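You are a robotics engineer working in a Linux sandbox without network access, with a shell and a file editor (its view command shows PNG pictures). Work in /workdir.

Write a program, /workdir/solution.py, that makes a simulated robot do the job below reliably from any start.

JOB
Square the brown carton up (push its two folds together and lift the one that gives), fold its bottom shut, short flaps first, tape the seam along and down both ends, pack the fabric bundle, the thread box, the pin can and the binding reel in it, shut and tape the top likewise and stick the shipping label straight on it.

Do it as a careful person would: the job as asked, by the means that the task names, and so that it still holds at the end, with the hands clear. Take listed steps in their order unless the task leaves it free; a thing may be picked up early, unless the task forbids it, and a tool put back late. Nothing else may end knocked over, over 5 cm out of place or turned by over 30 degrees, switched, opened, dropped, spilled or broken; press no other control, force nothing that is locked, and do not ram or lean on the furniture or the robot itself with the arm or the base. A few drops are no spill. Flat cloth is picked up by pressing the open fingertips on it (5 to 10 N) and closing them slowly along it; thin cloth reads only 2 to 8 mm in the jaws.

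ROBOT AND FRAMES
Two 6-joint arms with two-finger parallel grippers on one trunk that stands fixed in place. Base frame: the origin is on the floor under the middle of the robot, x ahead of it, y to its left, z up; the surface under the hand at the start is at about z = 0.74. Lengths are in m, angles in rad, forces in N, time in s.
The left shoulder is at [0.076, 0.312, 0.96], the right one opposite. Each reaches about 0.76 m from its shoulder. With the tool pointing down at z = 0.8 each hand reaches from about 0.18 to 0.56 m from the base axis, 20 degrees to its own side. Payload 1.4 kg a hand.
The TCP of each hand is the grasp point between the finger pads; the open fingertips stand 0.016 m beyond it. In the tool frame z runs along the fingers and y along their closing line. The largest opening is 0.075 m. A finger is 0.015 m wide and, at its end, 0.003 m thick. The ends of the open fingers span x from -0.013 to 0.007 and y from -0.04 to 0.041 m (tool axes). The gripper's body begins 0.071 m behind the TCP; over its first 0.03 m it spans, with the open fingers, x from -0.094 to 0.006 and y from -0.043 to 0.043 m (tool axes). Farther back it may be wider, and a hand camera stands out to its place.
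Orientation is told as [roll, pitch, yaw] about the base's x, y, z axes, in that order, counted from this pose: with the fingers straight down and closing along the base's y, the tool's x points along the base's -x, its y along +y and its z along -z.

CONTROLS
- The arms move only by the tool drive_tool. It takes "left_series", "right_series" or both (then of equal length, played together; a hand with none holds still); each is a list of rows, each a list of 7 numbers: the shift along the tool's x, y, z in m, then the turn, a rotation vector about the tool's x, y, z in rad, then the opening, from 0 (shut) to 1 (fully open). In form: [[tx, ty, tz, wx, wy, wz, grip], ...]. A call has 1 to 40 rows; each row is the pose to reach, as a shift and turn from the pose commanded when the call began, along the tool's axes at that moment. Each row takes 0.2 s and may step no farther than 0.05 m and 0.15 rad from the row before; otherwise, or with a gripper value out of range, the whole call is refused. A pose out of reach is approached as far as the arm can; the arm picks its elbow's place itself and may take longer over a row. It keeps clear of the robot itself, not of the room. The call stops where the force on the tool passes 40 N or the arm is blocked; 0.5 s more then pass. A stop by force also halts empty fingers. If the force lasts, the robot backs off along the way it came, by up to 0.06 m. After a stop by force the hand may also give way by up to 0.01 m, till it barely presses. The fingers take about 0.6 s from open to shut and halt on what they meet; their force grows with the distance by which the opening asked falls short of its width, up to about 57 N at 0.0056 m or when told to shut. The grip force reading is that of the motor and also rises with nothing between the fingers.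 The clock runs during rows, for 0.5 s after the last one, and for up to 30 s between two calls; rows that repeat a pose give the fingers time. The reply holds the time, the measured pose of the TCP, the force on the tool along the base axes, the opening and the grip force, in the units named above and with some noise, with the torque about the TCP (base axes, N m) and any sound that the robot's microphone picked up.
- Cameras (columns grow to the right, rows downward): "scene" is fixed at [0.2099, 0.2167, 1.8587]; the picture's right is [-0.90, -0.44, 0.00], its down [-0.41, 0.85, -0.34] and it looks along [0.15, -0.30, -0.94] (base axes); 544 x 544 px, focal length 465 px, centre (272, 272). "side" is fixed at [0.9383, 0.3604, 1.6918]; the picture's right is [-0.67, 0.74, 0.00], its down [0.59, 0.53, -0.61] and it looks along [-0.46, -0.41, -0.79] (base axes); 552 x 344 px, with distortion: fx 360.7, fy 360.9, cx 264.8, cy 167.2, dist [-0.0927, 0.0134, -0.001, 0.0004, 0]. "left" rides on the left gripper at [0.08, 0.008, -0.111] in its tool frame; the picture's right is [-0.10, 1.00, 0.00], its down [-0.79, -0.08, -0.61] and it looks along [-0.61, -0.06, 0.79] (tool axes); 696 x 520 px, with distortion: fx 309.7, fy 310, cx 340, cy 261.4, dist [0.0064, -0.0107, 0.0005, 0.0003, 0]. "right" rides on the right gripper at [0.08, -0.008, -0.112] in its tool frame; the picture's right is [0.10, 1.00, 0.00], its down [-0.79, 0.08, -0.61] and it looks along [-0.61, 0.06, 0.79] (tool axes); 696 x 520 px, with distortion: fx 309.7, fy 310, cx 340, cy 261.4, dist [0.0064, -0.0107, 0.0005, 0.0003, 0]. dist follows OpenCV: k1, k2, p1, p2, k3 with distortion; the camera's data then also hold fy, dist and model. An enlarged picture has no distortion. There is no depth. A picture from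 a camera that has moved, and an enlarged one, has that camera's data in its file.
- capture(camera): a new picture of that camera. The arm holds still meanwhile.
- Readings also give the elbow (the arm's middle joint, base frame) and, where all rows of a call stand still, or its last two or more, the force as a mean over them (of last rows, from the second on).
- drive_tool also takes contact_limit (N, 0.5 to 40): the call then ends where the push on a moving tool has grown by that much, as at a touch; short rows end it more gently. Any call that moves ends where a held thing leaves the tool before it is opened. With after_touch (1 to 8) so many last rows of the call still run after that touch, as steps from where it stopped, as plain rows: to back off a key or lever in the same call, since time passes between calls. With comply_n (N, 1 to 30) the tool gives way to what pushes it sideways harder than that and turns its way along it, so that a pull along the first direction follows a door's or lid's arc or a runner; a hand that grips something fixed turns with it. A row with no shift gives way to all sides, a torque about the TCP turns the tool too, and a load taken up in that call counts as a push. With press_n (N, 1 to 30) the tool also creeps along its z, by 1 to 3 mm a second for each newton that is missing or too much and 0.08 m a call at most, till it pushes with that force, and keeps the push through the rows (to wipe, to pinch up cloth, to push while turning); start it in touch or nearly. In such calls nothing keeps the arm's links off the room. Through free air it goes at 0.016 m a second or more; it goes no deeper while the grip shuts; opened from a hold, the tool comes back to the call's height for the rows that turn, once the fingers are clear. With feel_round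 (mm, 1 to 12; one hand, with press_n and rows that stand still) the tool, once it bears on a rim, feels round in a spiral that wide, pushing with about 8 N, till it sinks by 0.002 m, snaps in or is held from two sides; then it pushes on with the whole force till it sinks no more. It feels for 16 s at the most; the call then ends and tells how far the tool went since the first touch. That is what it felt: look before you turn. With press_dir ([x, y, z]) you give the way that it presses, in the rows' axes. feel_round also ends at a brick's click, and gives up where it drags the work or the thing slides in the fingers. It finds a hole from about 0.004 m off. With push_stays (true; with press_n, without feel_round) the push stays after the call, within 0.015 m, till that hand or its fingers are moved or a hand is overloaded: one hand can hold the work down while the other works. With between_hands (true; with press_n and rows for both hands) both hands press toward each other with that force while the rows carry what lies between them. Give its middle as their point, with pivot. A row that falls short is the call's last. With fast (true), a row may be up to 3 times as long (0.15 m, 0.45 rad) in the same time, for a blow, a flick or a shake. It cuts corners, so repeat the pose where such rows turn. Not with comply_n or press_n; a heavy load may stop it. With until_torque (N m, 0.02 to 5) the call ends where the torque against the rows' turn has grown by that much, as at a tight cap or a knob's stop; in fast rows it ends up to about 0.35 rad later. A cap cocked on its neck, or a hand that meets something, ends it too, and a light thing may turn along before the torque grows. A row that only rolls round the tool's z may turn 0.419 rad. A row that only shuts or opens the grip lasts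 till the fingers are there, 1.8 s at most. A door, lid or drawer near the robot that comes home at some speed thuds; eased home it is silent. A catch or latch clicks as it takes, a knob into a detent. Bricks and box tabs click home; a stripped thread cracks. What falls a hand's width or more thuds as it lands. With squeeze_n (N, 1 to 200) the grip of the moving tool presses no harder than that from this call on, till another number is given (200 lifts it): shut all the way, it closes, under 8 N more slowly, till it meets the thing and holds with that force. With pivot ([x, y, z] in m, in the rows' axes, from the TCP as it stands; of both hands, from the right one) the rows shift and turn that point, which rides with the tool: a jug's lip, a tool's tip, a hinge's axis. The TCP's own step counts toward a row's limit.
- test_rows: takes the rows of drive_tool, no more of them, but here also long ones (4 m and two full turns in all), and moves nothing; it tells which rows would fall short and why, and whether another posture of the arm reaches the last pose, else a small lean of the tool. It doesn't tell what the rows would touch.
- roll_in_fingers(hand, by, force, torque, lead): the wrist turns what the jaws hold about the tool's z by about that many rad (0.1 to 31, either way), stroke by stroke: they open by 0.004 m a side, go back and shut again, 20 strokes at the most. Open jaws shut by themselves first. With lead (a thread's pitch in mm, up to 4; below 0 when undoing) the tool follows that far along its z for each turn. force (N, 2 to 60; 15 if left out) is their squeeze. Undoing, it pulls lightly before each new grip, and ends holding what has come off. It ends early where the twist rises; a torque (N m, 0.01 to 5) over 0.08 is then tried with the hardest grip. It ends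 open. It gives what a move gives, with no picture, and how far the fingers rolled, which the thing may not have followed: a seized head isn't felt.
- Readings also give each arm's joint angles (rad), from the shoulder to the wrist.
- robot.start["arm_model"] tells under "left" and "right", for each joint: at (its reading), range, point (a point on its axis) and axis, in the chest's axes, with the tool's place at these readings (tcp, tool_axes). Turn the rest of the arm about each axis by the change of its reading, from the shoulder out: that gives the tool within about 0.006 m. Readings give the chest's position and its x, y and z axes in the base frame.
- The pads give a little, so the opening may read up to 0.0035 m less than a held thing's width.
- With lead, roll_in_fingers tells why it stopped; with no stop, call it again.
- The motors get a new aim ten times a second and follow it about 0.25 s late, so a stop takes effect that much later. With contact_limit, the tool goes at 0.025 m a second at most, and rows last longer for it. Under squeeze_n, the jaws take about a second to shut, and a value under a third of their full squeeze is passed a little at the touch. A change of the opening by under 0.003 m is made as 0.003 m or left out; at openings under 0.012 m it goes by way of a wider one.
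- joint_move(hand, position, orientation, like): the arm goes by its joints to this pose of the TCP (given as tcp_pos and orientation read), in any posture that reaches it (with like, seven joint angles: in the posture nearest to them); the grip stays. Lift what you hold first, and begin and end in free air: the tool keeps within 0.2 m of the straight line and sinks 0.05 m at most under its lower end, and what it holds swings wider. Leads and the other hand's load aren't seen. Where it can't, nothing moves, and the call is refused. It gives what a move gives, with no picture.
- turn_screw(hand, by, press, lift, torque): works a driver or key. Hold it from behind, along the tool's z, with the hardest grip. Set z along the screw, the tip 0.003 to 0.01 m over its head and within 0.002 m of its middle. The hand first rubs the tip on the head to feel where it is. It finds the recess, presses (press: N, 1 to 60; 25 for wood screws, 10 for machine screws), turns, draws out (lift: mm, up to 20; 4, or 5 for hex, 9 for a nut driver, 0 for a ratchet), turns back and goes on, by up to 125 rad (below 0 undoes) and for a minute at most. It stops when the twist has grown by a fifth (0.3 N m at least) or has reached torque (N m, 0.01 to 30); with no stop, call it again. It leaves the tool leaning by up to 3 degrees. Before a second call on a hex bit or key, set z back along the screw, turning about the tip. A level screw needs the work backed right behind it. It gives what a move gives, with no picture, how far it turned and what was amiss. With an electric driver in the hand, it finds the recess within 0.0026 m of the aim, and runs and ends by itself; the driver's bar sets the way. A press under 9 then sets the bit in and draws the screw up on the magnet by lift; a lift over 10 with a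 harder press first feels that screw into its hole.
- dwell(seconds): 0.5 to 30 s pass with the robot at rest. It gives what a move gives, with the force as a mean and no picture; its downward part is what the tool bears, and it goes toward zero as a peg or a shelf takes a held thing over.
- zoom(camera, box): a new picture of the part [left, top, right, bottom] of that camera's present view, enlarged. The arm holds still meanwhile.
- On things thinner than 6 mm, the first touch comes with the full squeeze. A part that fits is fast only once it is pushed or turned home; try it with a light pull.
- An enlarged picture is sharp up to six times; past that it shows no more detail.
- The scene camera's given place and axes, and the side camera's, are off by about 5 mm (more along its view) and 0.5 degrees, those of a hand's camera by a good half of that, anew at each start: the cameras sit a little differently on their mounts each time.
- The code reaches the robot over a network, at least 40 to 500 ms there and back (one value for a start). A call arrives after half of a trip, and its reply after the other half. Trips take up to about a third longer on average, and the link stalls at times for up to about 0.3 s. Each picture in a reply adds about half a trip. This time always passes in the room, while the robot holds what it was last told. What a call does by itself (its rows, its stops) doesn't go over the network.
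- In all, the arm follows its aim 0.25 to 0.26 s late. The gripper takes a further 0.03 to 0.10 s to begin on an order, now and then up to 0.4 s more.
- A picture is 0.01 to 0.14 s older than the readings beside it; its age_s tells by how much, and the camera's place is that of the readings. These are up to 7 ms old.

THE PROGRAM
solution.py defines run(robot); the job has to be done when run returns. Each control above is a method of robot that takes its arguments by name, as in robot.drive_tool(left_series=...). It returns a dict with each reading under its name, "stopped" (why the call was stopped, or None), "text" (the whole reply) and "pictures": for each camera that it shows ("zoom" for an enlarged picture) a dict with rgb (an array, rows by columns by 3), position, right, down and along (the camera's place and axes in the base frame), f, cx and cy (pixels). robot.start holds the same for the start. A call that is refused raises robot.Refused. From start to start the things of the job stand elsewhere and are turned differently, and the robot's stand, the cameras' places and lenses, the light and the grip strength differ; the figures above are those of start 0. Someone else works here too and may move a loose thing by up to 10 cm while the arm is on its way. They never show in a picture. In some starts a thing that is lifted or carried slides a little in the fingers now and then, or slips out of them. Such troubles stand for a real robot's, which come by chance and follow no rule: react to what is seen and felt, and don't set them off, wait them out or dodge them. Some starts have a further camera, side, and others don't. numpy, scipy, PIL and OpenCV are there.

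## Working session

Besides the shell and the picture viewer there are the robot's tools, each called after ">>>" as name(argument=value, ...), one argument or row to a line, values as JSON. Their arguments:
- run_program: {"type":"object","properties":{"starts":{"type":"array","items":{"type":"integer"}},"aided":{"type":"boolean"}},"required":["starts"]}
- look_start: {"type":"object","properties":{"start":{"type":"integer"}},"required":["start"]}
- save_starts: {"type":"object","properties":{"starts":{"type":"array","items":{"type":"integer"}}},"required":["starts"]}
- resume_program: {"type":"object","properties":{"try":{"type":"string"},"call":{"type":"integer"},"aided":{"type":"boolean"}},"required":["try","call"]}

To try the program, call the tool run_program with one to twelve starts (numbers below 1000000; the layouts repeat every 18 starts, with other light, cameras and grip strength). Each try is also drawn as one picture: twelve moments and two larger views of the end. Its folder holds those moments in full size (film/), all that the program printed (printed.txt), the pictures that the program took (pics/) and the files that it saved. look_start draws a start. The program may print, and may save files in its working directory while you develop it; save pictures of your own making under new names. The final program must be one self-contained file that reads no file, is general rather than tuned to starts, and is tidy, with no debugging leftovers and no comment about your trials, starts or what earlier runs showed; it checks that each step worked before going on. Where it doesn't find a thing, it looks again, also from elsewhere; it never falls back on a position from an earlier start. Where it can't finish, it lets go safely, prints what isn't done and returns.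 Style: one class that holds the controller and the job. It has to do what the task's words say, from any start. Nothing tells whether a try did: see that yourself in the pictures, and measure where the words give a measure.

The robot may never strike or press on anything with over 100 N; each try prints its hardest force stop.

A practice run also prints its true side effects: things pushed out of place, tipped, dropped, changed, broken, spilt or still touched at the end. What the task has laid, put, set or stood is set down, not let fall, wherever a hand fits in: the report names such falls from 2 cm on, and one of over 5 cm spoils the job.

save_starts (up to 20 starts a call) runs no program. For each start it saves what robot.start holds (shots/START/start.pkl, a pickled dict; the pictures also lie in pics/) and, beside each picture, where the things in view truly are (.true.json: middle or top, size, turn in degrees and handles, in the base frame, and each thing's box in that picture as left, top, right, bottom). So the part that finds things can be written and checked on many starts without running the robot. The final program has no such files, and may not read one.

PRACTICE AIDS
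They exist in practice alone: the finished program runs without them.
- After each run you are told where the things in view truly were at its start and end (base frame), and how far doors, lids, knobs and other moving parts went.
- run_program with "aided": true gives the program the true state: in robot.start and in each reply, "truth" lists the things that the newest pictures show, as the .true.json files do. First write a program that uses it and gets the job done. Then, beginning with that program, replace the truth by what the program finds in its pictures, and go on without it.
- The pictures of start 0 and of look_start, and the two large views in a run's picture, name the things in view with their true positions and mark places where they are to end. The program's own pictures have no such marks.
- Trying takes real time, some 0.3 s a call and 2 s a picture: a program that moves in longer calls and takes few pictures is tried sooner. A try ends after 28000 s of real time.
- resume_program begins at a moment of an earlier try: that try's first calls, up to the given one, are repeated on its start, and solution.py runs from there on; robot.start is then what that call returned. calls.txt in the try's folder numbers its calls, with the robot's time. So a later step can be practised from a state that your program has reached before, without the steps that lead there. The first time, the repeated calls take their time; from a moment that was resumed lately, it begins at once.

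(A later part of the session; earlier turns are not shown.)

```bash
cd /workdir; cat src/c_way.py src/d_ctl.py
```

```text
# ---------------------------------------------------------------- how the hands meet the things

PACKER = {'fabric bundle': 'left', 'thread box': 'left', 'pin can': 'right', 'binding reel': 'right'}
SEAM_YAW = 48


def parked(hand):
    return Way(vec(.174, .545 * SIDE[hand], .99), turn(Z, 65 * SIDE[hand]) @ DOWN)


def backed(way, distance, **changes):
    return shifted(way, -way.R[:, 2] * distance, **changes)


def poke(flat, y, z, lean=12, force=ZERO):
    """The left fingers' leading corners at a point over the flat carton's middle line."""
    R = pointing(vec(0, -sin(lean), -cos(lean)), -Y)
    return on(flat, Way(vec(0, y, z) - R[:, 0] * .007, R, .5, force))


def stop(flat, y, lean=0, force=ZERO):
    """The right fingertips on the table at the flat carton's middle line."""
    return on(flat, Way(Y * y, pointing(vec(.1, sin(lean), -cos(lean)), -X), .02, force))


def opened(flat, fold, angle, push):
    """Both hands on the folds of a carton that is open by this angle; its right fold is at y = fold."""
    across = vec(0, 2 * HALF_WIDTH + 2 * HALF_LENGTH * cos(angle), 2 * HALF_LENGTH * sin(angle))
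    force = -unit(across) * push
    left = poke(flat, fold + across[1] + .006 * sin(angle), across[2] + .003, 12 + angle / 10, force)
    right = stop(flat, fold - .005, max(angle - 50, 0), vec(0, -force[1], -4))
    return {'left': eased('left', left), 'right': right}


def pinch(carton, wall, angle, along, out, lean, camera=1):
    """Jaws on both faces of an upper flap that is folded in by this angle."""
    R = pointing(vec(0, sin(lean), -cos(lean)), Y * camera)
    flap = on(hinge(carton, wall), Pose(ZERO, turn(Y, angle)))
    return on(flap, Way(vec(-CARD / 2, along, out) - R @ TIP_TO_TCP, R))


def raising_pinch(carton):
    return pinch(carton, FAR, 0, 0, .05, -33)


def squaring_pinch(hand, carton):
    side = SIDE[hand]
    return pinch(carton, END[hand], 0, -.018 * side, .042, 15 * side, -side)


def long_pinch(carton, wall, angle, down=0):
    along, out, lean = (-.083, .055, 52) if wall == FAR else (.086, .06, -65)
    return pinch(carton, wall, angle, along, out, lean)._replace(force=-Z * down)


def short_push(hand, carton, angle, push=0, gap=0):
    """Fingertips on the outer face of a short flap that is folded in by this angle."""
    flap = on(hinge(carton, END[hand]), Pose(ZERO, turn(Y, angle)))
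    lean = np.interp(angle, (75, 120, 140), (30, 20, 8))
    way = on(flap, Way(vec(-.006 - gap, -.02 * SIDE[hand], .055), np.eye(3), .02, X * push))
    return way._replace(R=carton.R @ pointing(vec(.25 * cos(lean), -SIDE[hand] * sin(lean), -cos(lean)), -X))


def short_hold(carton, z, down=0):
    """The open right hand across the ends of both short flaps."""
    return eased('right', on(rim(carton), Way(vec(-.028, 0, z), pointing(vec(.15, .15, -1), -X), 1, -Z * down)))


def seam_hold(carton, z, down=0):
    """The open left hand across the seam."""
    return on(rim(carton), Way(vec(0, .045, z), pointing(vec(0, -.9, -1), Y), 1, -Z * down))


def brace(carton, z, down=0):
    """The left fingertips on the far flap, clear of the gun at the left end."""
    tip = on(rim(carton), lying(.055, .01, 0, z)).p
    out = outward('left', tip)
    across = np.cross(Z, out)
    return Way(tip, pointing(.35 * out - .4 * across - Z, -across), .02, -Z * down)


def pad(hand, point, force=ZERO):
    """The back of a fingertip on a level face, where it has the best hold."""
    out = outward(hand, point)
    R = pointing(out * sin(38) - Z * cos(38), np.cross(Z, out) * SIDE[hand])
    return Way(point + Z * .002, R, 0, force)


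def squeeze(hand, frame, x, z, push=0, gap=0):
    """The back of a fingertip on an end wall."""
    inward, slant = -Y * SIDE[hand], turn(Y, 50) @ X
    R = pointing(inward * cos(52) + slant * sin(52), -slant) @ turn(Z, 90 * SIDE[hand])
    return on(frame, Way(vec(x, 0, z) - inward * (.108 + gap), R, 0, (inward + Z * .07) * push))


def item_grasp(name, yaw, lean=12, roll=0):
    """The jaws round an item's upper part; at a lean of 12 the hand fits into the carton."""
    R = turn(Z, yaw) @ DOWN @ turn(X, roll) @ turn(Y, lean)
    return Way(Z * (ITEMS[name][2] - .016 + .014 * sin(abs(roll))) - (R @ TIP_TO_TCP) * vec(.5, .5, 0), R, 1)


def gun_grasp(lean, for_taping=False):
    """The jaws round the gun's handle; for taping, the camera lies over the roll."""
    R = pointing(vec(sin(lean), 0, -cos(lean)), X if for_taping else -X)
    return Way(vec(-.022 if for_taping else -.04, 0, GUN_MIDDLE) - R @ TIP_TO_TCP, R, .8)


def rolling(carton, grasp, y, z, tilt, force=ZERO):
    """The gun's roller at a point over the seam, with the handle tilted ahead by so much."""
    along, across = vec(0, -sin(tilt), -cos(tilt)), vec(0, -cos(tilt), sin(tilt))
    R = np.column_stack([along, across, -X])
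    way = on(Pose(vec(0, y, z) - R @ GUN_ROLLER, R), grasp)
    return on(rim(carton), Way(way.p, way.R, None, force, grasp.R.T @ (GUN_ROLLER - grasp.p)))


def require(condition, complaint):
    if not condition:
        raise RuntimeError(complaint)


class Packer:
    """The controller of both arms, what it knows of the table, and the job."""

    def __init__(self, robot):
        self.robot = robot
        self.readings = dict(robot.start)
        self.offset = {hand: np.zeros(6) for hand in SIDE}  # true joint angles less their readings
        self.lag = {hand: np.zeros(6) for hand in SIDE}
        self.way, self.sent, self.adrift = {}, {}, set()
        for hand in SIDE:
            self.take_over(hand, min(self.opening(hand) / JAWS, 1))
        self.mount = {}
        self.scene_error = np.zeros(6)
        self.sounds = ''
        self.load = dict.fromkeys(SIDE)  # the name of what a hand carries, and the grasp on it
        self.things, self.last_seen = {}, {}
        self.carton = self.edge = self.room = None
        self.bench = self.flat_spot = self.gun_home = self.gun_spot = None

    # ------------------------------------------------------------ moving

    def call(self, control, **arguments):
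        reply = getattr(self.robot, control)(**arguments)
        self.readings.update(reply)
        self.sounds += ''.join(line for line in reply.get('text', '').splitlines() if 'heard' in line)
        return reply

    def read_joints(self, hand):
        return np.delete(vec(*self.readings[hand + '_joint angles']), 2)

    def pose(self, hand):
        return forward(hand, self.read_joints(hand) + self.offset[hand])

    def opening(self, hand):
        return self.readings[hand + '_opening']

    def take_over(self, hand, grip):
        """Goes on from where the arm stands; its aim is not known exactly till it is parked."""
        self.way[hand] = Way(*self.pose(hand), grip)
        self.sent[hand] = np.append(self.read_joints(hand), grip)
        self.adrift.add(hand)

    def deflection(self, hand, q, force, at):
        """How far the joints yield to this force and to the gun's weight."""
        pose, points, axes = chain(hand, q)
        moments = np.cross(pose.p + pose.R @ at - points, force)
        if self.load[hand] and self.load[hand][0] == GUN:
            gun = on(pose, inverse(self.load[hand][1]))
            moments += np.cross(gun.p + gun.R @ vec(.05, .01, GUN_MIDDLE) - points, Z * GUN_WEIGHT)
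        return (moments * axes).sum(1) / STIFFNESS

    def midway(self, hand, goal, share, by_joints):
        """The joint angles part of the way to a waypoint, and the aim that holds them there."""
        start = self.way[hand]
        if by_joints:
            q = solve(hand, start) * (1 - share) + solve(hand, goal) * share
        else:
            q = solve(hand, between(start, goal, share))
        force = start.force * (1 - share) + goal.force * share
        return q, q + self.deflection(hand, q, force, goal.at) - self.offset[hand]

    def tcp(self, hand, aim):
        return on(forward(hand, aim[:6]), Pose(TIP_TO_TCP, np.eye(3)))

    def rows_needed(self, hand, aims, step):
        poses = [self.tcp(hand, aim) for aim in aims]
        widest = max(max(norm(a.p - b.p) / step, norm(rotation_vector(a.R @ b.R.T)) / min(step * 8, .14))
                     for a, b in zip(poses, poses[1:]))
        return int(widest * (len(poses) - 1)) + 1

    def move(self, *stations, step=.02, by_joints=False, **options):
        """Takes the hands through stations, each a dict with a waypoint for every hand that moves."""
        aims = {hand: [self.sent[hand]] for hand in stations[0]}
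        for hand, goal in itertools.chain(*[station.items() for station in stations]):
            nearest = forward(hand, np.clip(solve(hand, goal), LOWEST, HIGHEST))
            require(norm(nearest.p - goal.p) < .015, f'a pose is out of reach of the {hand} hand')
        for station in stations:
            count = max(self.rows_needed(hand, [self.midway(hand, goal, i / 6, by_joints)[1] for i in range(7)], step)
                        for hand, goal in station.items())
            for hand, goal in station.items():
                before, grip = solve(hand, self.way[hand]), self.way[hand].grip
                goal = goal._replace(grip=grip) if goal.grip is None else goal
                for share in np.arange(1, count + 1) / count:
                    q, aim = self.midway(hand, goal, share, by_joints)
                    self.lag[hand] = np.clip(self.lag[hand] + 2 * (q - before), -FRICTION_LAG, FRICTION_LAG)
                    aims[hand].append(np.append(np.clip(aim + self.lag[hand], LOWEST, HIGHEST),
                                                grip + (goal.grip - grip) * share))
                    before = q
                self.way[hand] = goal
        self.play(aims, options)

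    def play(self, aims, options):
        """Sends lists of joint aims, each with a grip, as rows that are short enough."""
        rows = []
        for i in range(1, len(next(iter(aims.values())))):
            parts = max(self.rows_needed(hand, aim[i - 1:i + 1], .048) for hand, aim in aims.items())
            rows += [{hand: aim[i - 1] + (aim[i] - aim[i - 1]) * (k + 1) / parts for hand, aim in aims.items()}
                     for k in range(parts)]
        for first in range(0, len(rows), 40):
            series = {}
            for hand in aims:
                start = inverse(self.tcp(hand, self.sent[hand]))
                steps = [(on(start, self.tcp(hand, row[hand])), row[hand]) for row in rows[first:first + 40]]
                series[hand + '_series'] = [np.r_[pose.p, rotation_vector(pose.R), np.clip(aim[6], 0, 1)].tolist()
                                            for pose, aim in steps]
                self.sent[hand] = steps[-1][1]
            stopped = self.call('drive_tool', **series, **options)['stopped']
            for hand in aims if stopped else ():
                self.take_over(hand, 0 if self.load[hand] else min(self.opening(hand) / JAWS, 1))
            require(not stopped, f'a move was stopped: {stopped}')

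    def go(self, hand, *ways, **options):
        self.move(*[{hand: way} for way in ways], **options)

    def both(self, *makers, **options):
        """Moves both hands through the waypoints that each maker gives for a hand."""
        self.move(*[{hand: maker(hand) for hand in SIDE} for maker in makers], **options)

    def grip(self, hands, opening, newtons=200):
        self.move({hand: self.way[hand]._replace(grip=opening) for hand in hands}, squeeze_n=newtons)

    def posts(self, *skipped):
        """Cylinders that cover the trunk and all that is on the table."""
        posts = [[(.03, y, 1., .09) for y in np.linspace(-.3, .3, 7)]]
        posts += [carried(pose, POSTS[name]) for name, pose in self.things.items() if name not in skipped]
        if self.carton and 'carton' not in skipped:
            posts.append(carton_posts(self.carton))
        return np.vstack(posts)

    def balls(self, hand, q, grip):
        """Balls that cover an arm and its load."""
        balls = arm_balls(hand, q, grip)
        if not self.load[hand]:
            return balls
        name, grasp = self.load[hand]
        return np.vstack([balls, carried(on(forward(hand, q), inverse(grasp)), BALLS[name])])

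    def route(self, hand, goal, other_way):
        """Waypoints that lead a hand by its joints to a goal without touching anything."""
        start, posts = self.way[hand], self.posts()
        grip = max(start.grip, goal.grip or 0)
        other = self.balls(OTHER[hand], solve(OTHER[hand], other_way), 1)

        def room(q):
            balls = self.balls(hand, q, grip)
            return min((balls[:, 2] - balls[:, 3]).min() - TABLE, post_gap(balls, posts),
                       ball_gap(balls, other) - .02)

        ends = [(q, room(q)) for q in (solve(hand, start), solve(hand, goal))]

        def shortfall(vias):
            knots = [ends[0][0], *[solve(hand, via) for via in vias], ends[1][0]]
            path = np.vstack([np.linspace(a, b, int(abs(b - a).max() / .1) + 3) for a, b in zip(knots, knots[1:])])
            return max(min(.03, *[free - .004 + .08 * norm(q - end) for end, free in ends]) - room(q) for q in path)

        def lifted(way, up, back):
            return eased(hand, Way(way.p + Z * up - outward(hand, way.p) * back, way.R))

        middle = Way(*forward(hand, (ends[0][0] + ends[1][0]) / 2))
        choices = [[]] + [[lifted(way, up, back) for way in ways]
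                          for up, back in ((.04, 0), (.05, .05), (.1, .02), (.1, .1), (.16, .06), (.22, .1))
                          for ways in ([goal], [start], [start, goal], [start, middle, goal])]
        tried = []
        for vias in choices:
            if not vias or margin(hand, *vias) > 0:
                tried.append((shortfall(vias), vias))
                if tried[-1][0] <= 0:
                    break
        lack, vias = min(tried, key=lambda pair: pair[0])
        require(lack < .022, f'there is no free way for the {hand} hand')
        return [*vias, goal]

    def travel(self, **goals):
        """Takes hands through free air to their goals."""
        routes = {hand: self.route(hand, goal, goals.get(OTHER[hand], self.way[OTHER[hand]]))
                  for hand, goal in goals.items()}
        self.move(*[{hand: route[min(i, len(route) - 1)] for hand, route in routes.items()}
                    for i in range(max(map(len, routes.values())))],
                  step=.03 if any(self.load[hand] for hand in goals) else .045, by_joints=True)

    def park(self, *hands):
        """Takes hands out of the scene camera's view of the table."""
        away = {hand: parked(hand) for hand in hands or SIDE if norm(self.way[hand].p - parked(hand).p) > .001}
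        if away:
            self.travel(**away)
        for hand in self.adrift & set(away):
            tcp = self.tcp(hand, self.sent[hand])
            self.call('joint_move', hand=hand, position=tcp.p.tolist(),
                      orientation=Rotation.from_matrix(tcp.R @ DOWN).as_euler('xyz').tolist(),
                      like=np.insert(self.sent[hand][:6], 2, 0).tolist())
            self.adrift.remove(hand)

    # ------------------------------------------------------------ seeing

    def scene(self, box):
        view = view_of(self.call('zoom', camera='scene', box=[int(v) for v in box])['pictures']['zoom'])
        return view._replace(**nudged(Pose(view.p, view.R), self.scene_error)._asdict())

    def close_up(self, point, half):
        whole = view_of(self.robot.start['pictures']['scene'])
        size = vec(*whole.image.shape[1::-1])
        reach = size / size.min() * min(half * whole.focal[0] / norm(whole.p - point), size.min() / 2)
        middle = np.clip(project(whole, point), reach, size - reach)
        return self.scene([*(middle - reach), *(middle + reach)])

    def overview(self):
        """The scene camera's whole view, put together from its enlarged quarters."""
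        rows, columns = (n // 2 for n in self.robot.start['pictures']['scene']['rgb'].shape[:2])
        tiles = [[self.scene([x, y, x + columns, y + rows]) for x in (0, columns)] for y in (0, rows)]
        return tiles[0][0]._replace(image=np.vstack([np.hstack([tile.image for tile in row]) for row in tiles]))

    def hand_view(self, hand):
        view = view_of(self.call('capture', camera=hand)['pictures'][hand])
        self.mount.setdefault(hand, on(inverse(self.pose(hand)), Pose(view.p, view.R)))
        return view._replace(**on(self.pose(hand), self.mount[hand])._asdict())

    def unhidden(self, view):
        """The mask of the pixels that no arm hides."""
        mask = np.ones(view.image.shape[:2], np.uint8)
        for hand in SIDE:
            balls = self.balls(hand, self.read_joints(hand) + self.offset[hand], self.opening(hand) / JAWS)
            depths = (balls[:, :3] - view.p) @ view.R[:, 2]
            for pixel, depth, radius in zip(project(view, balls[:, :3]), depths, balls[:, 3]):
                if depth > .07:
                    cv2.circle(mask, tuple(map(int, pixel)), int((radius + .003) * view.focal[0] / depth) + 6, 0, -1)
        return mask

    def over_table(self, points):
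        """How far points lie behind the table's edge."""
        return points[..., 0] - self.edge[0] - self.edge[1] * points[..., 1]

    def usable(self, view):
        """The mask of the pixels in which brown card can be told from what lies behind it."""
        pixels = np.dstack(np.indices(view.image.shape[:2])[::-1]).astype(float)
        return self.unhidden(view) * (self.over_table(ground(view, pixels, TABLE)) > .008)

    def viewpoints(self, hand, target, count):
        """Poses, as unlike one another as can be, from which a hand's camera sees a target."""
        posts, mount, found = self.posts(), self.mount[hand], []
        sight = mount.R @ unit(vec(0, -.25, 1))
        swing = bearing(outward(hand, target))
        for pitch, swerve, roll, distance in itertools.product(
                (0, -20, -40, -55), (-35, 0, 35), (-100, -50, 0, 50, 100), (.3, .38)):
            R = turn(Z, swing) @ turn(Y, pitch) @ turn(X, swerve) @ DOWN @ turn(Z, roll)
            way = Way(target - R @ (mount.p + sight * distance), R, 0)
            balls = hand_balls(way, 0)
            if (margin(hand, way) > .15 and (R @ sight)[2] < -.6 and way.p[0] > .27 and balls[:, 0].max() < .66
                    and balls[:, 2].min() > TABLE + .12 and post_gap(balls, posts) > .04):
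                found.append((solve(hand, way) * vec(1, 1, 1, 1.5, 2, 1), way))
        chosen = found[:1]
        while len(chosen) < min(count, len(found)):
            chosen.append(max(found, key=lambda pair: min(norm(pair[0] - q) for q, _ in chosen)))
        return [way for _, way in sorted(chosen, key=lambda pair: pair[0][5])]

    def note(self, name, view, middle=vec(.5, 0, 0), half=vec(.35, .7)):
        pose = detect(name, view, middle, half)
        if pose:
            self.things[name], self.last_seen[name] = pose, view
        return pose

    def survey(self, names):
        """Finds things anywhere on the table, if need be with a hand's camera."""
        self.park()
        view = self.overview()
        for name in [name for name in names if not self.note(name, view)]:
            self.things.pop(name, None)
            self.search(name)
        return view

    def search(self, name):
        for hand in SIDE:
            self.hand_view(hand)
            for x, y in itertools.product((.4, .58), (.1, .3, .5)):
                for way in self.viewpoints(hand, vec(x, y * SIDE[hand], TABLE), 1):
                    self.travel(**{hand: way})
                    if self.note(name, self.hand_view(hand), vec(x, y * SIDE[hand], 0), vec(.25, .25)):
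                        return self.park()
            self.park()
        raise RuntimeError(f'the {name} is nowhere to be seen')

    def find(self, name):
        """Where a thing is now."""
        before = self.things.get(name)
        if not (before and self.note(name, self.close_up(before.p, .2), before.p, vec(.2, .2))):
            self.survey([name])
        return self.things[name]

    def still_there(self, hand, name, height):
        """Whether a hand's camera shows a thing as it was last seen."""
        middle = on(self.things[name], lying(-.06 if name == GUN else 0, 0, 0)).p
        view = self.hand_view(hand)
        known = plan_of(self.last_seen[name], middle, vec(.036, .036), TABLE + height)
        seen, usable = (plan_of(view._replace(image=image), middle, vec(.044, .044), TABLE + height).image
                        for image in (view.image, self.unhidden(view)))
        return likeness(known.image, seen, usable > 0) > .45

    def find_carton(self, *guesses, turns=(-12, -6, 0, 6, 12), far=.08):
        """The carton's pose, from the guess that comes nearest to what the scene camera shows."""
        self.park()
        view = self.close_up(guesses[0].p, .2 + far)
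        tries = [changed(guess, 0, 0, yaw) for guess in guesses for yaw in turns]
        self.carton, fit = fit_carton(view, tries, self.usable(view), far)
        if fit < .7 and far < .2:
            return self.find_carton(*guesses, turns=range(-60, 61, 5), far=.2)
        require(fit > .6, 'the carton does not look as it should')
        return self.carton

    def map_table(self):
        """Finds the things, the table's edge, the flat carton, and how much room each spot has."""
        view = self.survey([*ITEMS, GUN, LABEL])
        plan = plan_of(view, vec(.5, 0, 0), vec(.35, .7), TABLE)
        self.edge = table_edge(plan)
        middle = (self.things[GUN].p[1] + self.things[LABEL].p[1]) / 2
        self.find_carton(on_its_side(self.edge[0] + .15, middle, 0, 2), turns=range(-60, 61, 5), far=.15)
        light = cv2.GaussianBlur(plan.image.mean(2), (0, 0), 1)
        free = (bare(plan.image) & (cv2.morphologyEx(light, cv2.MORPH_BLACKHAT, disc(9)) < .1)).astype(np.uint8)
        for x, y, _, radius in self.posts(LABEL):
            cv2.circle(free, tuple(map(int, (vec(x, y) - plan.corner)[::-1] * 1000)), int(radius * 1000) + 30, 1, -1)
        depth = self.over_table(plan.corner + np.dstack(np.indices(free.shape)) / 1000)
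        free = (cv2.morphologyEx(free, cv2.MORPH_CLOSE, disc(9)) * (depth < .03) | free) * (depth > 0) * (depth < .45)
        self.room = Plan(plan.corner, cv2.distanceTransform(free, cv2.DIST_L2, 3) / 1000)
        self.gun_home = self.things[GUN]

    def sighting(self, view, reaches):
        """The flat carton's outline in a view whose pose is only roughly known, or None."""
        def shape(x):
            return blocks_on(on(Pose(view.p, view.R), inverse(nudged(Pose(view.p, view.R), x))), blocks)

        blocks = panels(self.carton)
        usable = cv2.morphologyEx(bare(view.image).astype(np.uint8), cv2.MORPH_DILATE, disc(5))
        x, match = fit_outline(view, shape, vec(.02, .02, .02, .08, .08, .08), *card_edges(view), usable, reaches)
        good = abs(misses(view, edge_points(shape(x)), match)) < 1.5
        sound = good.sum() > max(40, .7 * len(good)) and norm(x[:3]) < .05 and norm(x[3:]) < .2
        return [part[good] for part in match] if sound else None

    def calibrate(self):
        """Finds the joints' offsets and the cameras' errors from views of the flat carton."""
        sights = []
        for hand in SIDE:
            self.hand_view(hand)
            for way in self.viewpoints(hand, self.carton.p, 8):
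                self.travel(**{hand: way})
                sights.append((hand, self.read_joints(hand), self.hand_view(hand)))
            self.park()
        before = self.carton
        require(norm(self.find_carton(before).p - before.p) < .003, 'the carton has moved')
        sights = [(*sight, self.sighting(sight[2], (36, 24, 14, 7, 3, 3))) for sight in sights]
        sights = [sight for sight in sights if sight[3]]
        scene = self.close_up(self.carton.p, .25)
        scene_match = self.sighting(scene, (6, 3, 3))
        require(scene_match and all(sum(s[0] == hand for s in sights) > 3 for hand in SIDE),
                'the cameras do not show the flat carton well')
        lens = vec(.003, .003, .005, .005, .005, .005)
        arm = np.r_[np.radians([.7, 1.2, 1.2, 2, 1.7, 3]), lens]
        spread = np.r_[.1, .1, 20, lens * 2, arm, arm]
        part = {'left': slice(9, 21), 'right': slice(21, 33)}

        def errors(x):
            points = edge_points(panels(changed(self.carton, *x[:3])))
            pixels = [misses(scene._replace(**nudged(Pose(scene.p, scene.R), x[3:9])._asdict()), points, scene_match)]
            for hand, q, view, match in sights:
                offset, error = np.split(x[part[hand]], 2)
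                camera = nudged(on(forward(hand, q + offset), self.mount[hand]), error)
                pixels.append(misses(view._replace(**camera._asdict()), points, match))
            return np.r_[np.concatenate(pixels) / 4, x / spread]

        x = least_squares(errors, np.zeros(len(spread)), x_scale=spread, max_nfev=20).x
        self.scene_error = x[3:9]
        for hand in SIDE:
            self.offset[hand], error = np.split(x[part[hand]], 2)
            self.mount[hand] = nudged(self.mount[hand], error)
```

```bash
cd /workdir; wc -c lib0.py lib1.py e*.py | tail -40; cat lib1.py
```

```text
 2742 lib0.py
11185 lib1.py
 1612 e1.py
  554 e10.py
  859 e11.py
 1346 e12.py
 1161 e13.py
 1249 e14.py
 1113 e15.py
 1336 e16.py
 1416 e17.py
 1901 e18.py
 1091 e19.py
 1716 e2.py
 1510 e20.py
  975 e21.py
  620 e22.py
  658 e23.py
 1917 e24.py
  754 e25.py
  892 e26.py
 1222 e27.py
  900 e28.py
 1514 e29.py
  746 e3.py
  703 e30.py
 1024 e31.py
 1523 e4.py
 2463 e5.py
 1626 e6.py
  804 e7.py
  895 e8.py
 1135 e9.py
51162 total
class Ctl:
    def __init__(s, robot):
        s.r = robot; s.last = robot.start; s.n = 0; s.log = []
        s.cmd = {h: s.pose(h) for h in SIDE}
        s.grip = {h: min(1., s.last[h + '_opening'] / .0749) for h in SIDE}
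    def pose(s, h): return np.array(s.last[h + '_tcp_pos']), rpy2R(s.last[h + '_orientation'])
    def q(s, h): return np.array(s.last[h + '_joint angles'])[[0, 1, 3, 4, 5, 6]]
    def call(s, name, **k):
        r = getattr(s.r, name)(**k); s.n += 1
        if 'left_tcp_pos' in r or 'right_tcp_pos' in r: s.last = {**s.last, **r}
        if 'truth' in r: s.truth = {**getattr(s, 'truth', {}), **{t['name']: t for t in r['truth']}}
        for l in r.get('text', '').splitlines() * (name != 'test_rows'):
            if any(w in l for w in ('out of reach', 'leant', 'sound', 'heard', 'left the')): print('   NOTE', s.n, l[:50], l[-110:] if len(l) > 160 else l[50:])
        s.log.append((name, {a: b for a, b in r.items() if a != 'pictures'}, dict(s.cmd)))
        return r
    def save(s): pickle.dump(s.log, open('log.pkl', 'wb'))
    def play(s, paths, **k):
        """paths: hand -> list of (p, R, grip)"""
        n = max(len(v) for v in paths.values())
        paths = {h: v + [v[-1]] * (n - len(v)) for h, v in paths.items()}
        for i in range(0, n, 40):
            a = {}
            for h, v in paths.items():
                p0, R0_ = s.cmd[h]
                a[h + '_series'] = [[*map(float, R0_.T @ (p - p0)), *map(float, rv(R0_.T @ R)), float(g)] for p, R, g in v[i:i + 40]]
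            for h, v in paths.items():
                p, R, g = v[min(i + 39, n - 1)]; s.cmd[h] = (p, R); s.grip[h] = g
            r = s.call('drive_tool', **a, **k)
            if r['stopped']:
                print('   STOPPED', s.n, r['stopped'])
                for h in paths: s.cmd[h] = s.pose(h)
                break
        return r
    def line(s, h, wps, v=.03, w=.1):
        p0, R0_ = s.cmd[h]; g0 = s.grip[h]; out = []
        for wp in wps:
            p, R, g = (list(wp) + [None, None])[:3]
            p = p0 if p is None else np.asarray(p, float); R = R0_ if R is None else R; g = g0 if g is None else g
            d = rv(R @ R0_.T); n = max(1, int(np.ceil(max(np.linalg.norm(p - p0) / v, np.linalg.norm(d) / w))))
            for i in range(1, n + 1):
                out.append((p0 + (p - p0) * i / n, Rot.from_rotvec(d * i / n).as_matrix() @ R0_, g0 + (g - g0) * i / n))
            p0, R0_, g0 = p, R, g
        m = min(ik(h, p, R)[1] for p, R, g in out)
        if m < 0: print('   WARN unreachable', h, round(m, 3))
        return out
    def jline(s, h, wps, v=.04, w=.12):
        q0 = ik(h, *s.cmd[h])[0]; g0 = s.grip[h]; out = []
        for wp in wps:
            p, R, g = (list(wp) + [None])[:3]; g = g0 if g is None else g
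            q, m = ik(h, np.asarray(p, float), R)
            if m < 0: print('   WARN unreachable', h, round(m, 3), q)
            q = np.clip(q, LIM[:, 0], LIM[:, 1])
            T = [fk(h, q0 + (q - q0) * t) for t in np.linspace(0, 1, 21)]
            n = max(1, int(np.ceil(20 * max(max(np.linalg.norm(a[0] - b[0]) / v, np.linalg.norm(rv(a[1] @ b[1].T)) / w) for a, b in zip(T, T[1:])))))
            out += [(*fk(h, q0 + (q - q0) * i / n), g0 + (g - g0) * i / n) for i in range(1, n + 1)]
            q0, g0 = q, g
        return out
    def go(s, h, *wps, v=.03, w=.1, **k): return s.play({h: s.line(h, wps, v, w)}, **k)
    def jgo(s, h, *wps, **k): return s.play({h: s.jline(h, wps)}, **k)
    def st(s, h, tag=''):
        p, R = s.pose(h); c = s.cmd[h]
        print(f"{s.n} {tag} {h[0]} p {p} err {(p - c[0]) * 1000} rerr {np.degrees(rv(R @ c[1].T)).round(1)} F {s.last[h + '_ft_force']} op {s.last[h + '_opening']} gf {s.last[h + '_grasp_force']}")
CAM_P = {'left': np.array([.08, .008, -.111]), 'right': np.array([.08, -.008, -.112])}
CAM_Z = {'left': unit([-.61, -.06, .79]), 'right': unit([-.61, .06, .79])}
def view(h, target, dist, R):
    """TCP place so that the hand camera looks at target from dist"""
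    return np.asarray(target) - R @ (CAM_P[h] + CAM_Z[h] * dist)
def T(c, tag='', cap=None):
    if cap: c.call('capture', camera=cap)
    t = c.truth; b = t.get('brown carton', {})
    print(c.n, tag, 'C', b.get('centre'), b.get('yaw'), b.get('tilt'), ' '.join(''.join(w[0] for w in n.split()[2:]) + f"={v['now']:.0f}" for n, v in sorted(t.items()) if 'now' in v))
KQ = np.array([80, 80, 80, 10, 10, 10.]); FR = np.array([.005, .018, .018, .015, .007, .008])
def ff(h, p, R, F):
    q, m = ik(h, np.asarray(p, float), R)
    qc = q + jac(h, q)[:3].T @ np.asarray(F, float) / KQ
    if m < 0 or (qc < LIM[:, 0]).any() or (qc > LIM[:, 1]).any() or qc[2] < A2: print('   WARN ff', h, q, qc)
    return fk(h, qc)
def force(c, h):
    """force that the tool exerts"""
    q = c.q(h); e = ik(h, *c.cmd[h])[0] - q
    w = 1 / (FR * KQ)
    return np.linalg.lstsq(jac(h, q)[:3].T * w[:, None], e * KQ * w, rcond=None)[0]
def S(c, *hs):
    for h in hs: print(f'   {h[0]} p', c.pose(h)[0].round(3), 'F', force(c, h).round(1), end='')
    print()
def W(h, p, R, F=(0, 0, 0), g=None): return (*ff(h, p, R, F), g)
def zoom_at(c, cam, P, half):
    if cam in SIDE:
        p, R = c.pose(cam); S0 = c.r.start['pictures'][cam] if 'pictures' in c.r.start and cam in c.r.start['pictures'] else None
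        s = -SIDE[cam]
        A = np.array([unit([.10 * s, 1, 0]), unit([-.79, .08 * s, -.61]), CAM_Z[cam]]) @ R.T
        v = A @ (np.asarray(P) - p - R @ CAM_P[cam]); u = v[:2] / v[2] * 310 + [340, 261]; r = half / v[2] * 310; size = (696, 520)
    else:
        if cam not in c.__dict__.setdefault('fix', {}): c.fix[cam] = c.call('capture', camera=cam)['pictures'][cam]
        S0 = c.fix[cam]
        v = np.array([S0['right'], S0['down'], S0['along']]) @ (np.asarray(P) - S0['position']); u = v[:2] / v[2] * S0['f'] + [S0['cx'], S0['cy']]; r = half / v[2] * S0['f']; size = S0['rgb'].shape[1::-1]
    k = size[1] / size[0]
    box = [max(0, u[0] - r), max(0, u[1] - r * k), min(size[0], u[0] + r), min(size[1], u[1] + r * k)]
    return c.call('zoom', camera=cam, box=[int(b) for b in box])
def resume(c, log, n):
    c.cmd = {h: (np.array(v[0]), np.array(v[1])) for h, v in log.items()}
def A(c, *names): return ' '.join(f"{n}={c.truth['brown carton ' + FULL[n]]['now']:.1f}" for n in names)
FULL = {a[0] + b[0] + 'f': f'{a} {b} flap' for a in ('left', 'right', 'front', 'back') for b in ('top', 'bottom')}
FULL.update({a[0] + 'w': a + ' wall' for a in ('left', 'right', 'back')})
def P(c, n): return np.array(c.truth['brown carton ' + FULL[n]]['centre'])
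TR = np.array([0, 0, .016])
def tip(c, h): return c.pose(h)[0] + c.pose(h)[1] @ TR
def WT(h, p, R, F=(0, 0, 0), g=.02): return W(h, np.asarray(p) - R @ TR, R, F, g)
def now(c, n): return c.truth['brown carton ' + FULL[n]]['now']
def piv(c, n): return np.array(c.truth['brown carton ' + FULL[n]]['pivot'])
def yawR(d): return rot(Z, np.radians(d))
def GG(tau, flip):
    t = np.radians(tau); return frame(np.sin(t) * X - np.cos(t) * Z, y=-Y if flip else Y)
def E(c, h, tag=''):
    p, R = c.pose(h); cp, cR = c.cmd[h]
    print(c.n, tag, h[0], p.round(3), 'e', ((p - cp) * 1000).round().astype(int), 'r', np.degrees(rv(R @ cR.T)).round(1), 'op', c.last[h + '_opening'])
def TT(c, n):
    t = c.truth.get(n); print('  ', n, t and {k: v for k, v in t.items() if k not in ('name', 'box', 'size')})
def WW(h, p, R, Fs, g=None):
    """Fs: list of (world point, force exerted by the tool)"""
    q, m = ik(h, np.asarray(p, float), R); J = jac(h, q)
    qc = q + sum(J[:3].T @ np.asarray(F, float) + J[3:].T @ np.cross(P - p, F) for P, F in Fs) / KQ
    if m < 0 or (qc < LIM[:, 0]).any() or (qc > LIM[:, 1]).any() or qc[2] < A2: print('   WARN WW', h, q.round(2), qc.round(2))
    return (*fk(h, qc), g)
GA, GT, GW = -.018, 15, 3.9
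def gunR(psi, gam):
    s = yawR(psi) @ X; g = np.radians(gam); a = -Z * np.cos(g) + s * np.sin(g); b = s * np.cos(g) + Z * np.sin(g)
    return np.column_stack([a, b, np.cross(a, b)])
def WG(roller, psi, gam, F=(0, 0, 0)):
    G = gunR(psi, gam); roller = np.asarray(roller, float); p = roller + G @ [GA - .167, .03, 0]
    return WW('right', p, G @ GG(GT, 1), [(roller, np.asarray(F, float)), (p + G @ [.05 - GA, .01, 0], Z * GW)], 0)
def roller(c):
    p, R = c.pose('right'); G = R @ GG(GT, 1).T
    return p - G @ [GA - .167, .03, 0]
def gforce(c):
    h = 'right'; q = c.q(h); e = (ik(h, *c.cmd[h])[0] - q) * KQ; J = jac(h, q); p, R = c.pose(h); G = R @ GG(GT, 1).T
    e = e - J[:3].T @ Z * GW - J[3:].T @ np.cross(G @ [.05 - GA, .01, 0], Z * GW)
    M = np.column_stack([J[:3].T @ f + J[3:].T @ np.cross(roller(c) - p, f) for f in np.eye(3)]); w = 1 / (FR * KQ)
    return np.linalg.lstsq(M * w[:, None], e * w, rcond=None)[0]
def GS(c, tag=''): print(c.n, tag, 'roller', roller(c).round(3), 'F', gforce(c).round(1), 'op', c.last['right_opening'])
def GTr(c):
    c.call('capture', camera='scene'); t = c.truth.get('red tape gun')
    if t: print('   gun', t['centre'], t['yaw'], t['tilt'], t['foot_top_z'], t.get('handles'), 'read ctr', (roller(c) + c.pose('right')[1] @ GG(GT, 1).T @ [-.137, .048, 0]).round(3))
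def CC(c, tag=''):
    t = c.truth; b = t['brown carton']
    print(c.n, tag, 'C', b['centre'], b['yaw'], b['tilt'], ' '.join(f"{k}={t['brown carton ' + v]['now']:.0f}" for k, v in FULL.items() if 'brown carton ' + v in t and k not in ('rw', 'bw') and abs(t['brown carton ' + v]['now']) > 1.5))
def relax(h, p, R, m=.06):
    ax = np.cross(np.asarray(p) - [.06, .3 * SIDE[h], p[2]], Z)
    for t in range(0, 60, 2):
        R1 = rot(ax, np.radians(t)) @ R
        if ik(h, np.asarray(p), R1)[1] > m: return R1
    return R
def flap(c, n):
    t = c.truth['brown carton ' + FULL[n]]; H = np.array(t['pivot']); m = np.cross(t['axis'], Z)
    return H, unit(m * [1, 1, 0])
def farc(Hm, a, r=.055, off=.006, u=0):
    H, m = Hm; a = np.radians(a); n = -np.cos(a) * m + np.sin(a) * Z
    return H + (np.sin(a) * m + np.cos(a) * Z) * r + n * off + u * np.cross(Z, m), n
class Gun:
    """roller servo; coordinates u (along s), m, z from the top's centre C"""
    def __init__(g, c, C, psi):
        g.c = c; g.C = np.asarray(C, float); g.psi = psi; g.s = yawR(psi) @ X; g.B = np.column_stack([g.s, np.cross(Z, g.s), Z]); g.o = np.zeros(3)
    def pos(g): return g.B.T @ (roller(g.c) - g.C)
    def force(g):
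        c = g.c; h = 'right'; q = c.q(h); e = (ik(h, *c.cmd[h])[0] - q) * KQ; J = jac(h, q); p, R = c.pose(h); G = R @ GG(GT, 1).T
        e = e - J[:3].T @ Z * GW - J[3:].T @ np.cross(G @ [.05 - GA, .01, 0], Z * GW)
        M = np.column_stack([J[:3].T @ f + J[3:].T @ np.cross(roller(c) - p, f) for f in (g.s, Z)]); w = 1 / (FR * KQ)
        return np.linalg.lstsq(M * w[:, None], e * w, rcond=None)[0]
    def wp(g, u, z, gam, fs=0, fz=0): return WG(g.C + g.B @ (np.array([u, 0, z]) + g.o), g.psi, gam, g.s * fs + Z * fz)
    def go(g, *wps, tag='', v=.006, **k):
        r = g.c.go('right', *[g.wp(*w) for w in wps], v=v, **k); t = g.c.truth['brown carton'] if hasattr(g.c, 'truth') else {}
        print(g.c.n, tag, 'want', tuple(round(float(a), 3) for a in wps[-1]), 'at', (g.pos() * 1000).round().astype(int), 'F', g.force().round(1), t.get('centre'), t.get('yaw'), t.get('tilt'))
```

```bash
cd /workdir; for f in e6 e11 e12; do echo "#### $f"; cat $f.py; done; ls runs | tail -15
```

```text
#### e6
def run(robot):
    c = Ctl(robot); c.call('capture',camera='scene')
    t=c.truth['brown carton']; x=t['centre'][0]-.004; yl=t['centre'][1]+.102; yr=yl-.36
    G=.5 if x>.48 else .02
    def RS(t,k=.25): return frame([0.0,-np.sin(np.radians(t)),-np.cos(np.radians(t))], x=[-k,-1,0])
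    def RN(t): return frame([0.1,np.sin(np.radians(t)),-np.cos(np.radians(t))], x=[-1,0,0])
    TIP=np.array([.007,0,.016]); TR=np.array([0,0,.016])
    def tip(h): return c.pose(h)[0]+c.pose(h)[1]@(TIP if h=='left' else TR)
    def WL(p,R,F=(0,0,0)): return W('left',p-R@TIP,R,F,G)
    def WR(p,R,F=(0,0,0),g=.02): return W('right',p-R@TR,R,F,g)
    RL=RS(11.3,0); RR=RN(0)
    c.play({'right': c.jline('right', [WR([x,yr-.013,.85],RR), WR([x,yr-.013,.76],RR)]), 'left': c.jline('left', [WL([x-.05,yl+.004,.88],RL), WL([x-.02,yl+.004,.76],RL)])})
    c.play({'right': c.line('right', [WR([x,yr-.013,.729],RR)],v=.01), 'left': c.line('left', [WL([x,yl+.004,.728],RL)],v=.01)})
    pl=tip('left'); pr=tip('right'); print(pl,pr); L=.355
    def both(h,f):
        p=np.array([x,pr[1]+np.sqrt(L**2-h*h),pl[2]+h+.001]); d=unit([0,pr[1]-p[1],-h])*f
        c.play({'left': c.line('left', [WL(p,RL,d)],v=.008), 'right': c.line('right', [WR(pr,RR,[0,-d[1],-8])],v=.008)})
        a=c.truth['brown carton left wall']['now']; print(f"f{f} h{h}: a {a} tipL {tip('left').round(4)} tipR {tip('right').round(4)} C {c.truth['brown carton']['centre']} {c.truth['brown carton']['tilt']}")
        return a
    for h,f in ((0,1),(0,8),(.03,10),(.06,15),(.09,20),(.12,20),(.15,22),(.18,26)):
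        if both(h,f)>10: break
    S(c,'left','right')
    c.save()
#### e11
def run(robot):
    c = Ctl(robot); resume(c,CMD,0); c.grip={'left':.5,'right':.02}; c.call('capture',camera='scene'); h='right'
    p,R=c.pose(h); pl,RL=c.pose('left')
    c.play({h:c.line(h,[(p+[0,-.02,.05],R),(p+[-.1,-.15,.15],R)]),'left':c.line('left',[(pl+[-.05,.1,.08],RL)])})
    R0_=frame(yawR(20)@X,y=-Z); Ra=lambda a: rot(Y,np.radians(a))@R0_
    g=P(c,'bbf')+[-.012,0,0]; print(g)
    c.jgo(h,(g-Ra(22)[:,2]*.08+[-.0,-.05,.03],Ra(30),.8),(g-Ra(22)[:,2]*.07,Ra(22),.8)); c.go(h,(g,Ra(22)),v=.015); E(c,h); CC(c)
    c.go(h,(None,None,0)); CC(c,'shut'); E(c,h)
    for a,p in ((30,g+[0,0,.05]),(50,[.44,.02,.96]),(80,[.48,0,.985]),(82,[.48,0,.955])):
        c.go(h,(np.array(p),Ra(a)),v=.02); CC(c,a)
    E(c,h); c.go(h,(None,None,.6)); CC(c,'open'); c.go(h,(np.array([.44,-.06,1.04]),Ra(70))); CC(c); zoom_at(c,'side',[.45,0,.87],.25)
    c.save()
#### e12
def run(robot):
    c = Ctl(robot); resume(c,CMD,0); c.grip={'left':.5,'right':0}; c.call('capture',camera='scene'); h='right'
    R0_=frame(yawR(20)@X,y=-Z); Ra=lambda a: rot(Y,np.radians(a))@R0_
    for a,p in ((92,[.43,-.06,.99]),(93,[.44,-.06,.96])):
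        c.go(h,(np.array(p),Ra(a)),v=.02); CC(c,a)
    E(c,h); c.go(h,(None,None,.5)); CC(c,'open'); c.go(h,(np.array([.43,-.09,1.02]),Ra(80))); CC(c)
    M={'left':P(c,'lbf'),'right':P(c,'rbf')}; d=unit(M['left']-M['right']); print(M)
    if M['left'][0]>.5: M={'left':np.array([.41,.1,.942]),'right':np.array([.41,-.1,.942])}
    def RT(th,t=15):
        u=rot(Z,-np.radians(th))@d
        return frame(-Z*np.cos(np.radians(t))+u*np.sin(np.radians(t)),x=-u)
    th=180-now(c,'lw')
    c.play({k:c.jline(k,[(M[k]+[0,0,.075],relax(k,M[k]+[0,0,.075],RT(th)),.6)]) for k in M})
    c.play({k:c.line(k,[(M[k]+[0,0,.005],RT(th))],v=.015) for k in M}); CC(c); c.play({k:c.line(k,[(None,None,0)]) for k in M}); CC(c,'shut')
    M={'left':np.array([.43,.1,.942]),'right':np.array([.43,-.1,.942])}; d=Y
    for t in (90,60,25,90):
        c.play({k:c.line(k,[(M[k]+[0,0,.01],RT(t))]) for k in M}); CC(c,180-t); E(c,'left'); E(c,'right')
    c.play({k:c.line(k,[(None,None,.5)]) for k in M}); CC(c,'open')
    c.play({k:c.line(k,[(M[k]+[0,0,.075],RT(90,25))]) for k in M}); CC(c,'free')
    c.save()
048_start5
049_start5
050_start5
051_start5
052_start5
053_start5
054_start5
055_start5
056_start5
057_start5
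058_start5
059_start5
060_start3
060_start7
060_start9
```

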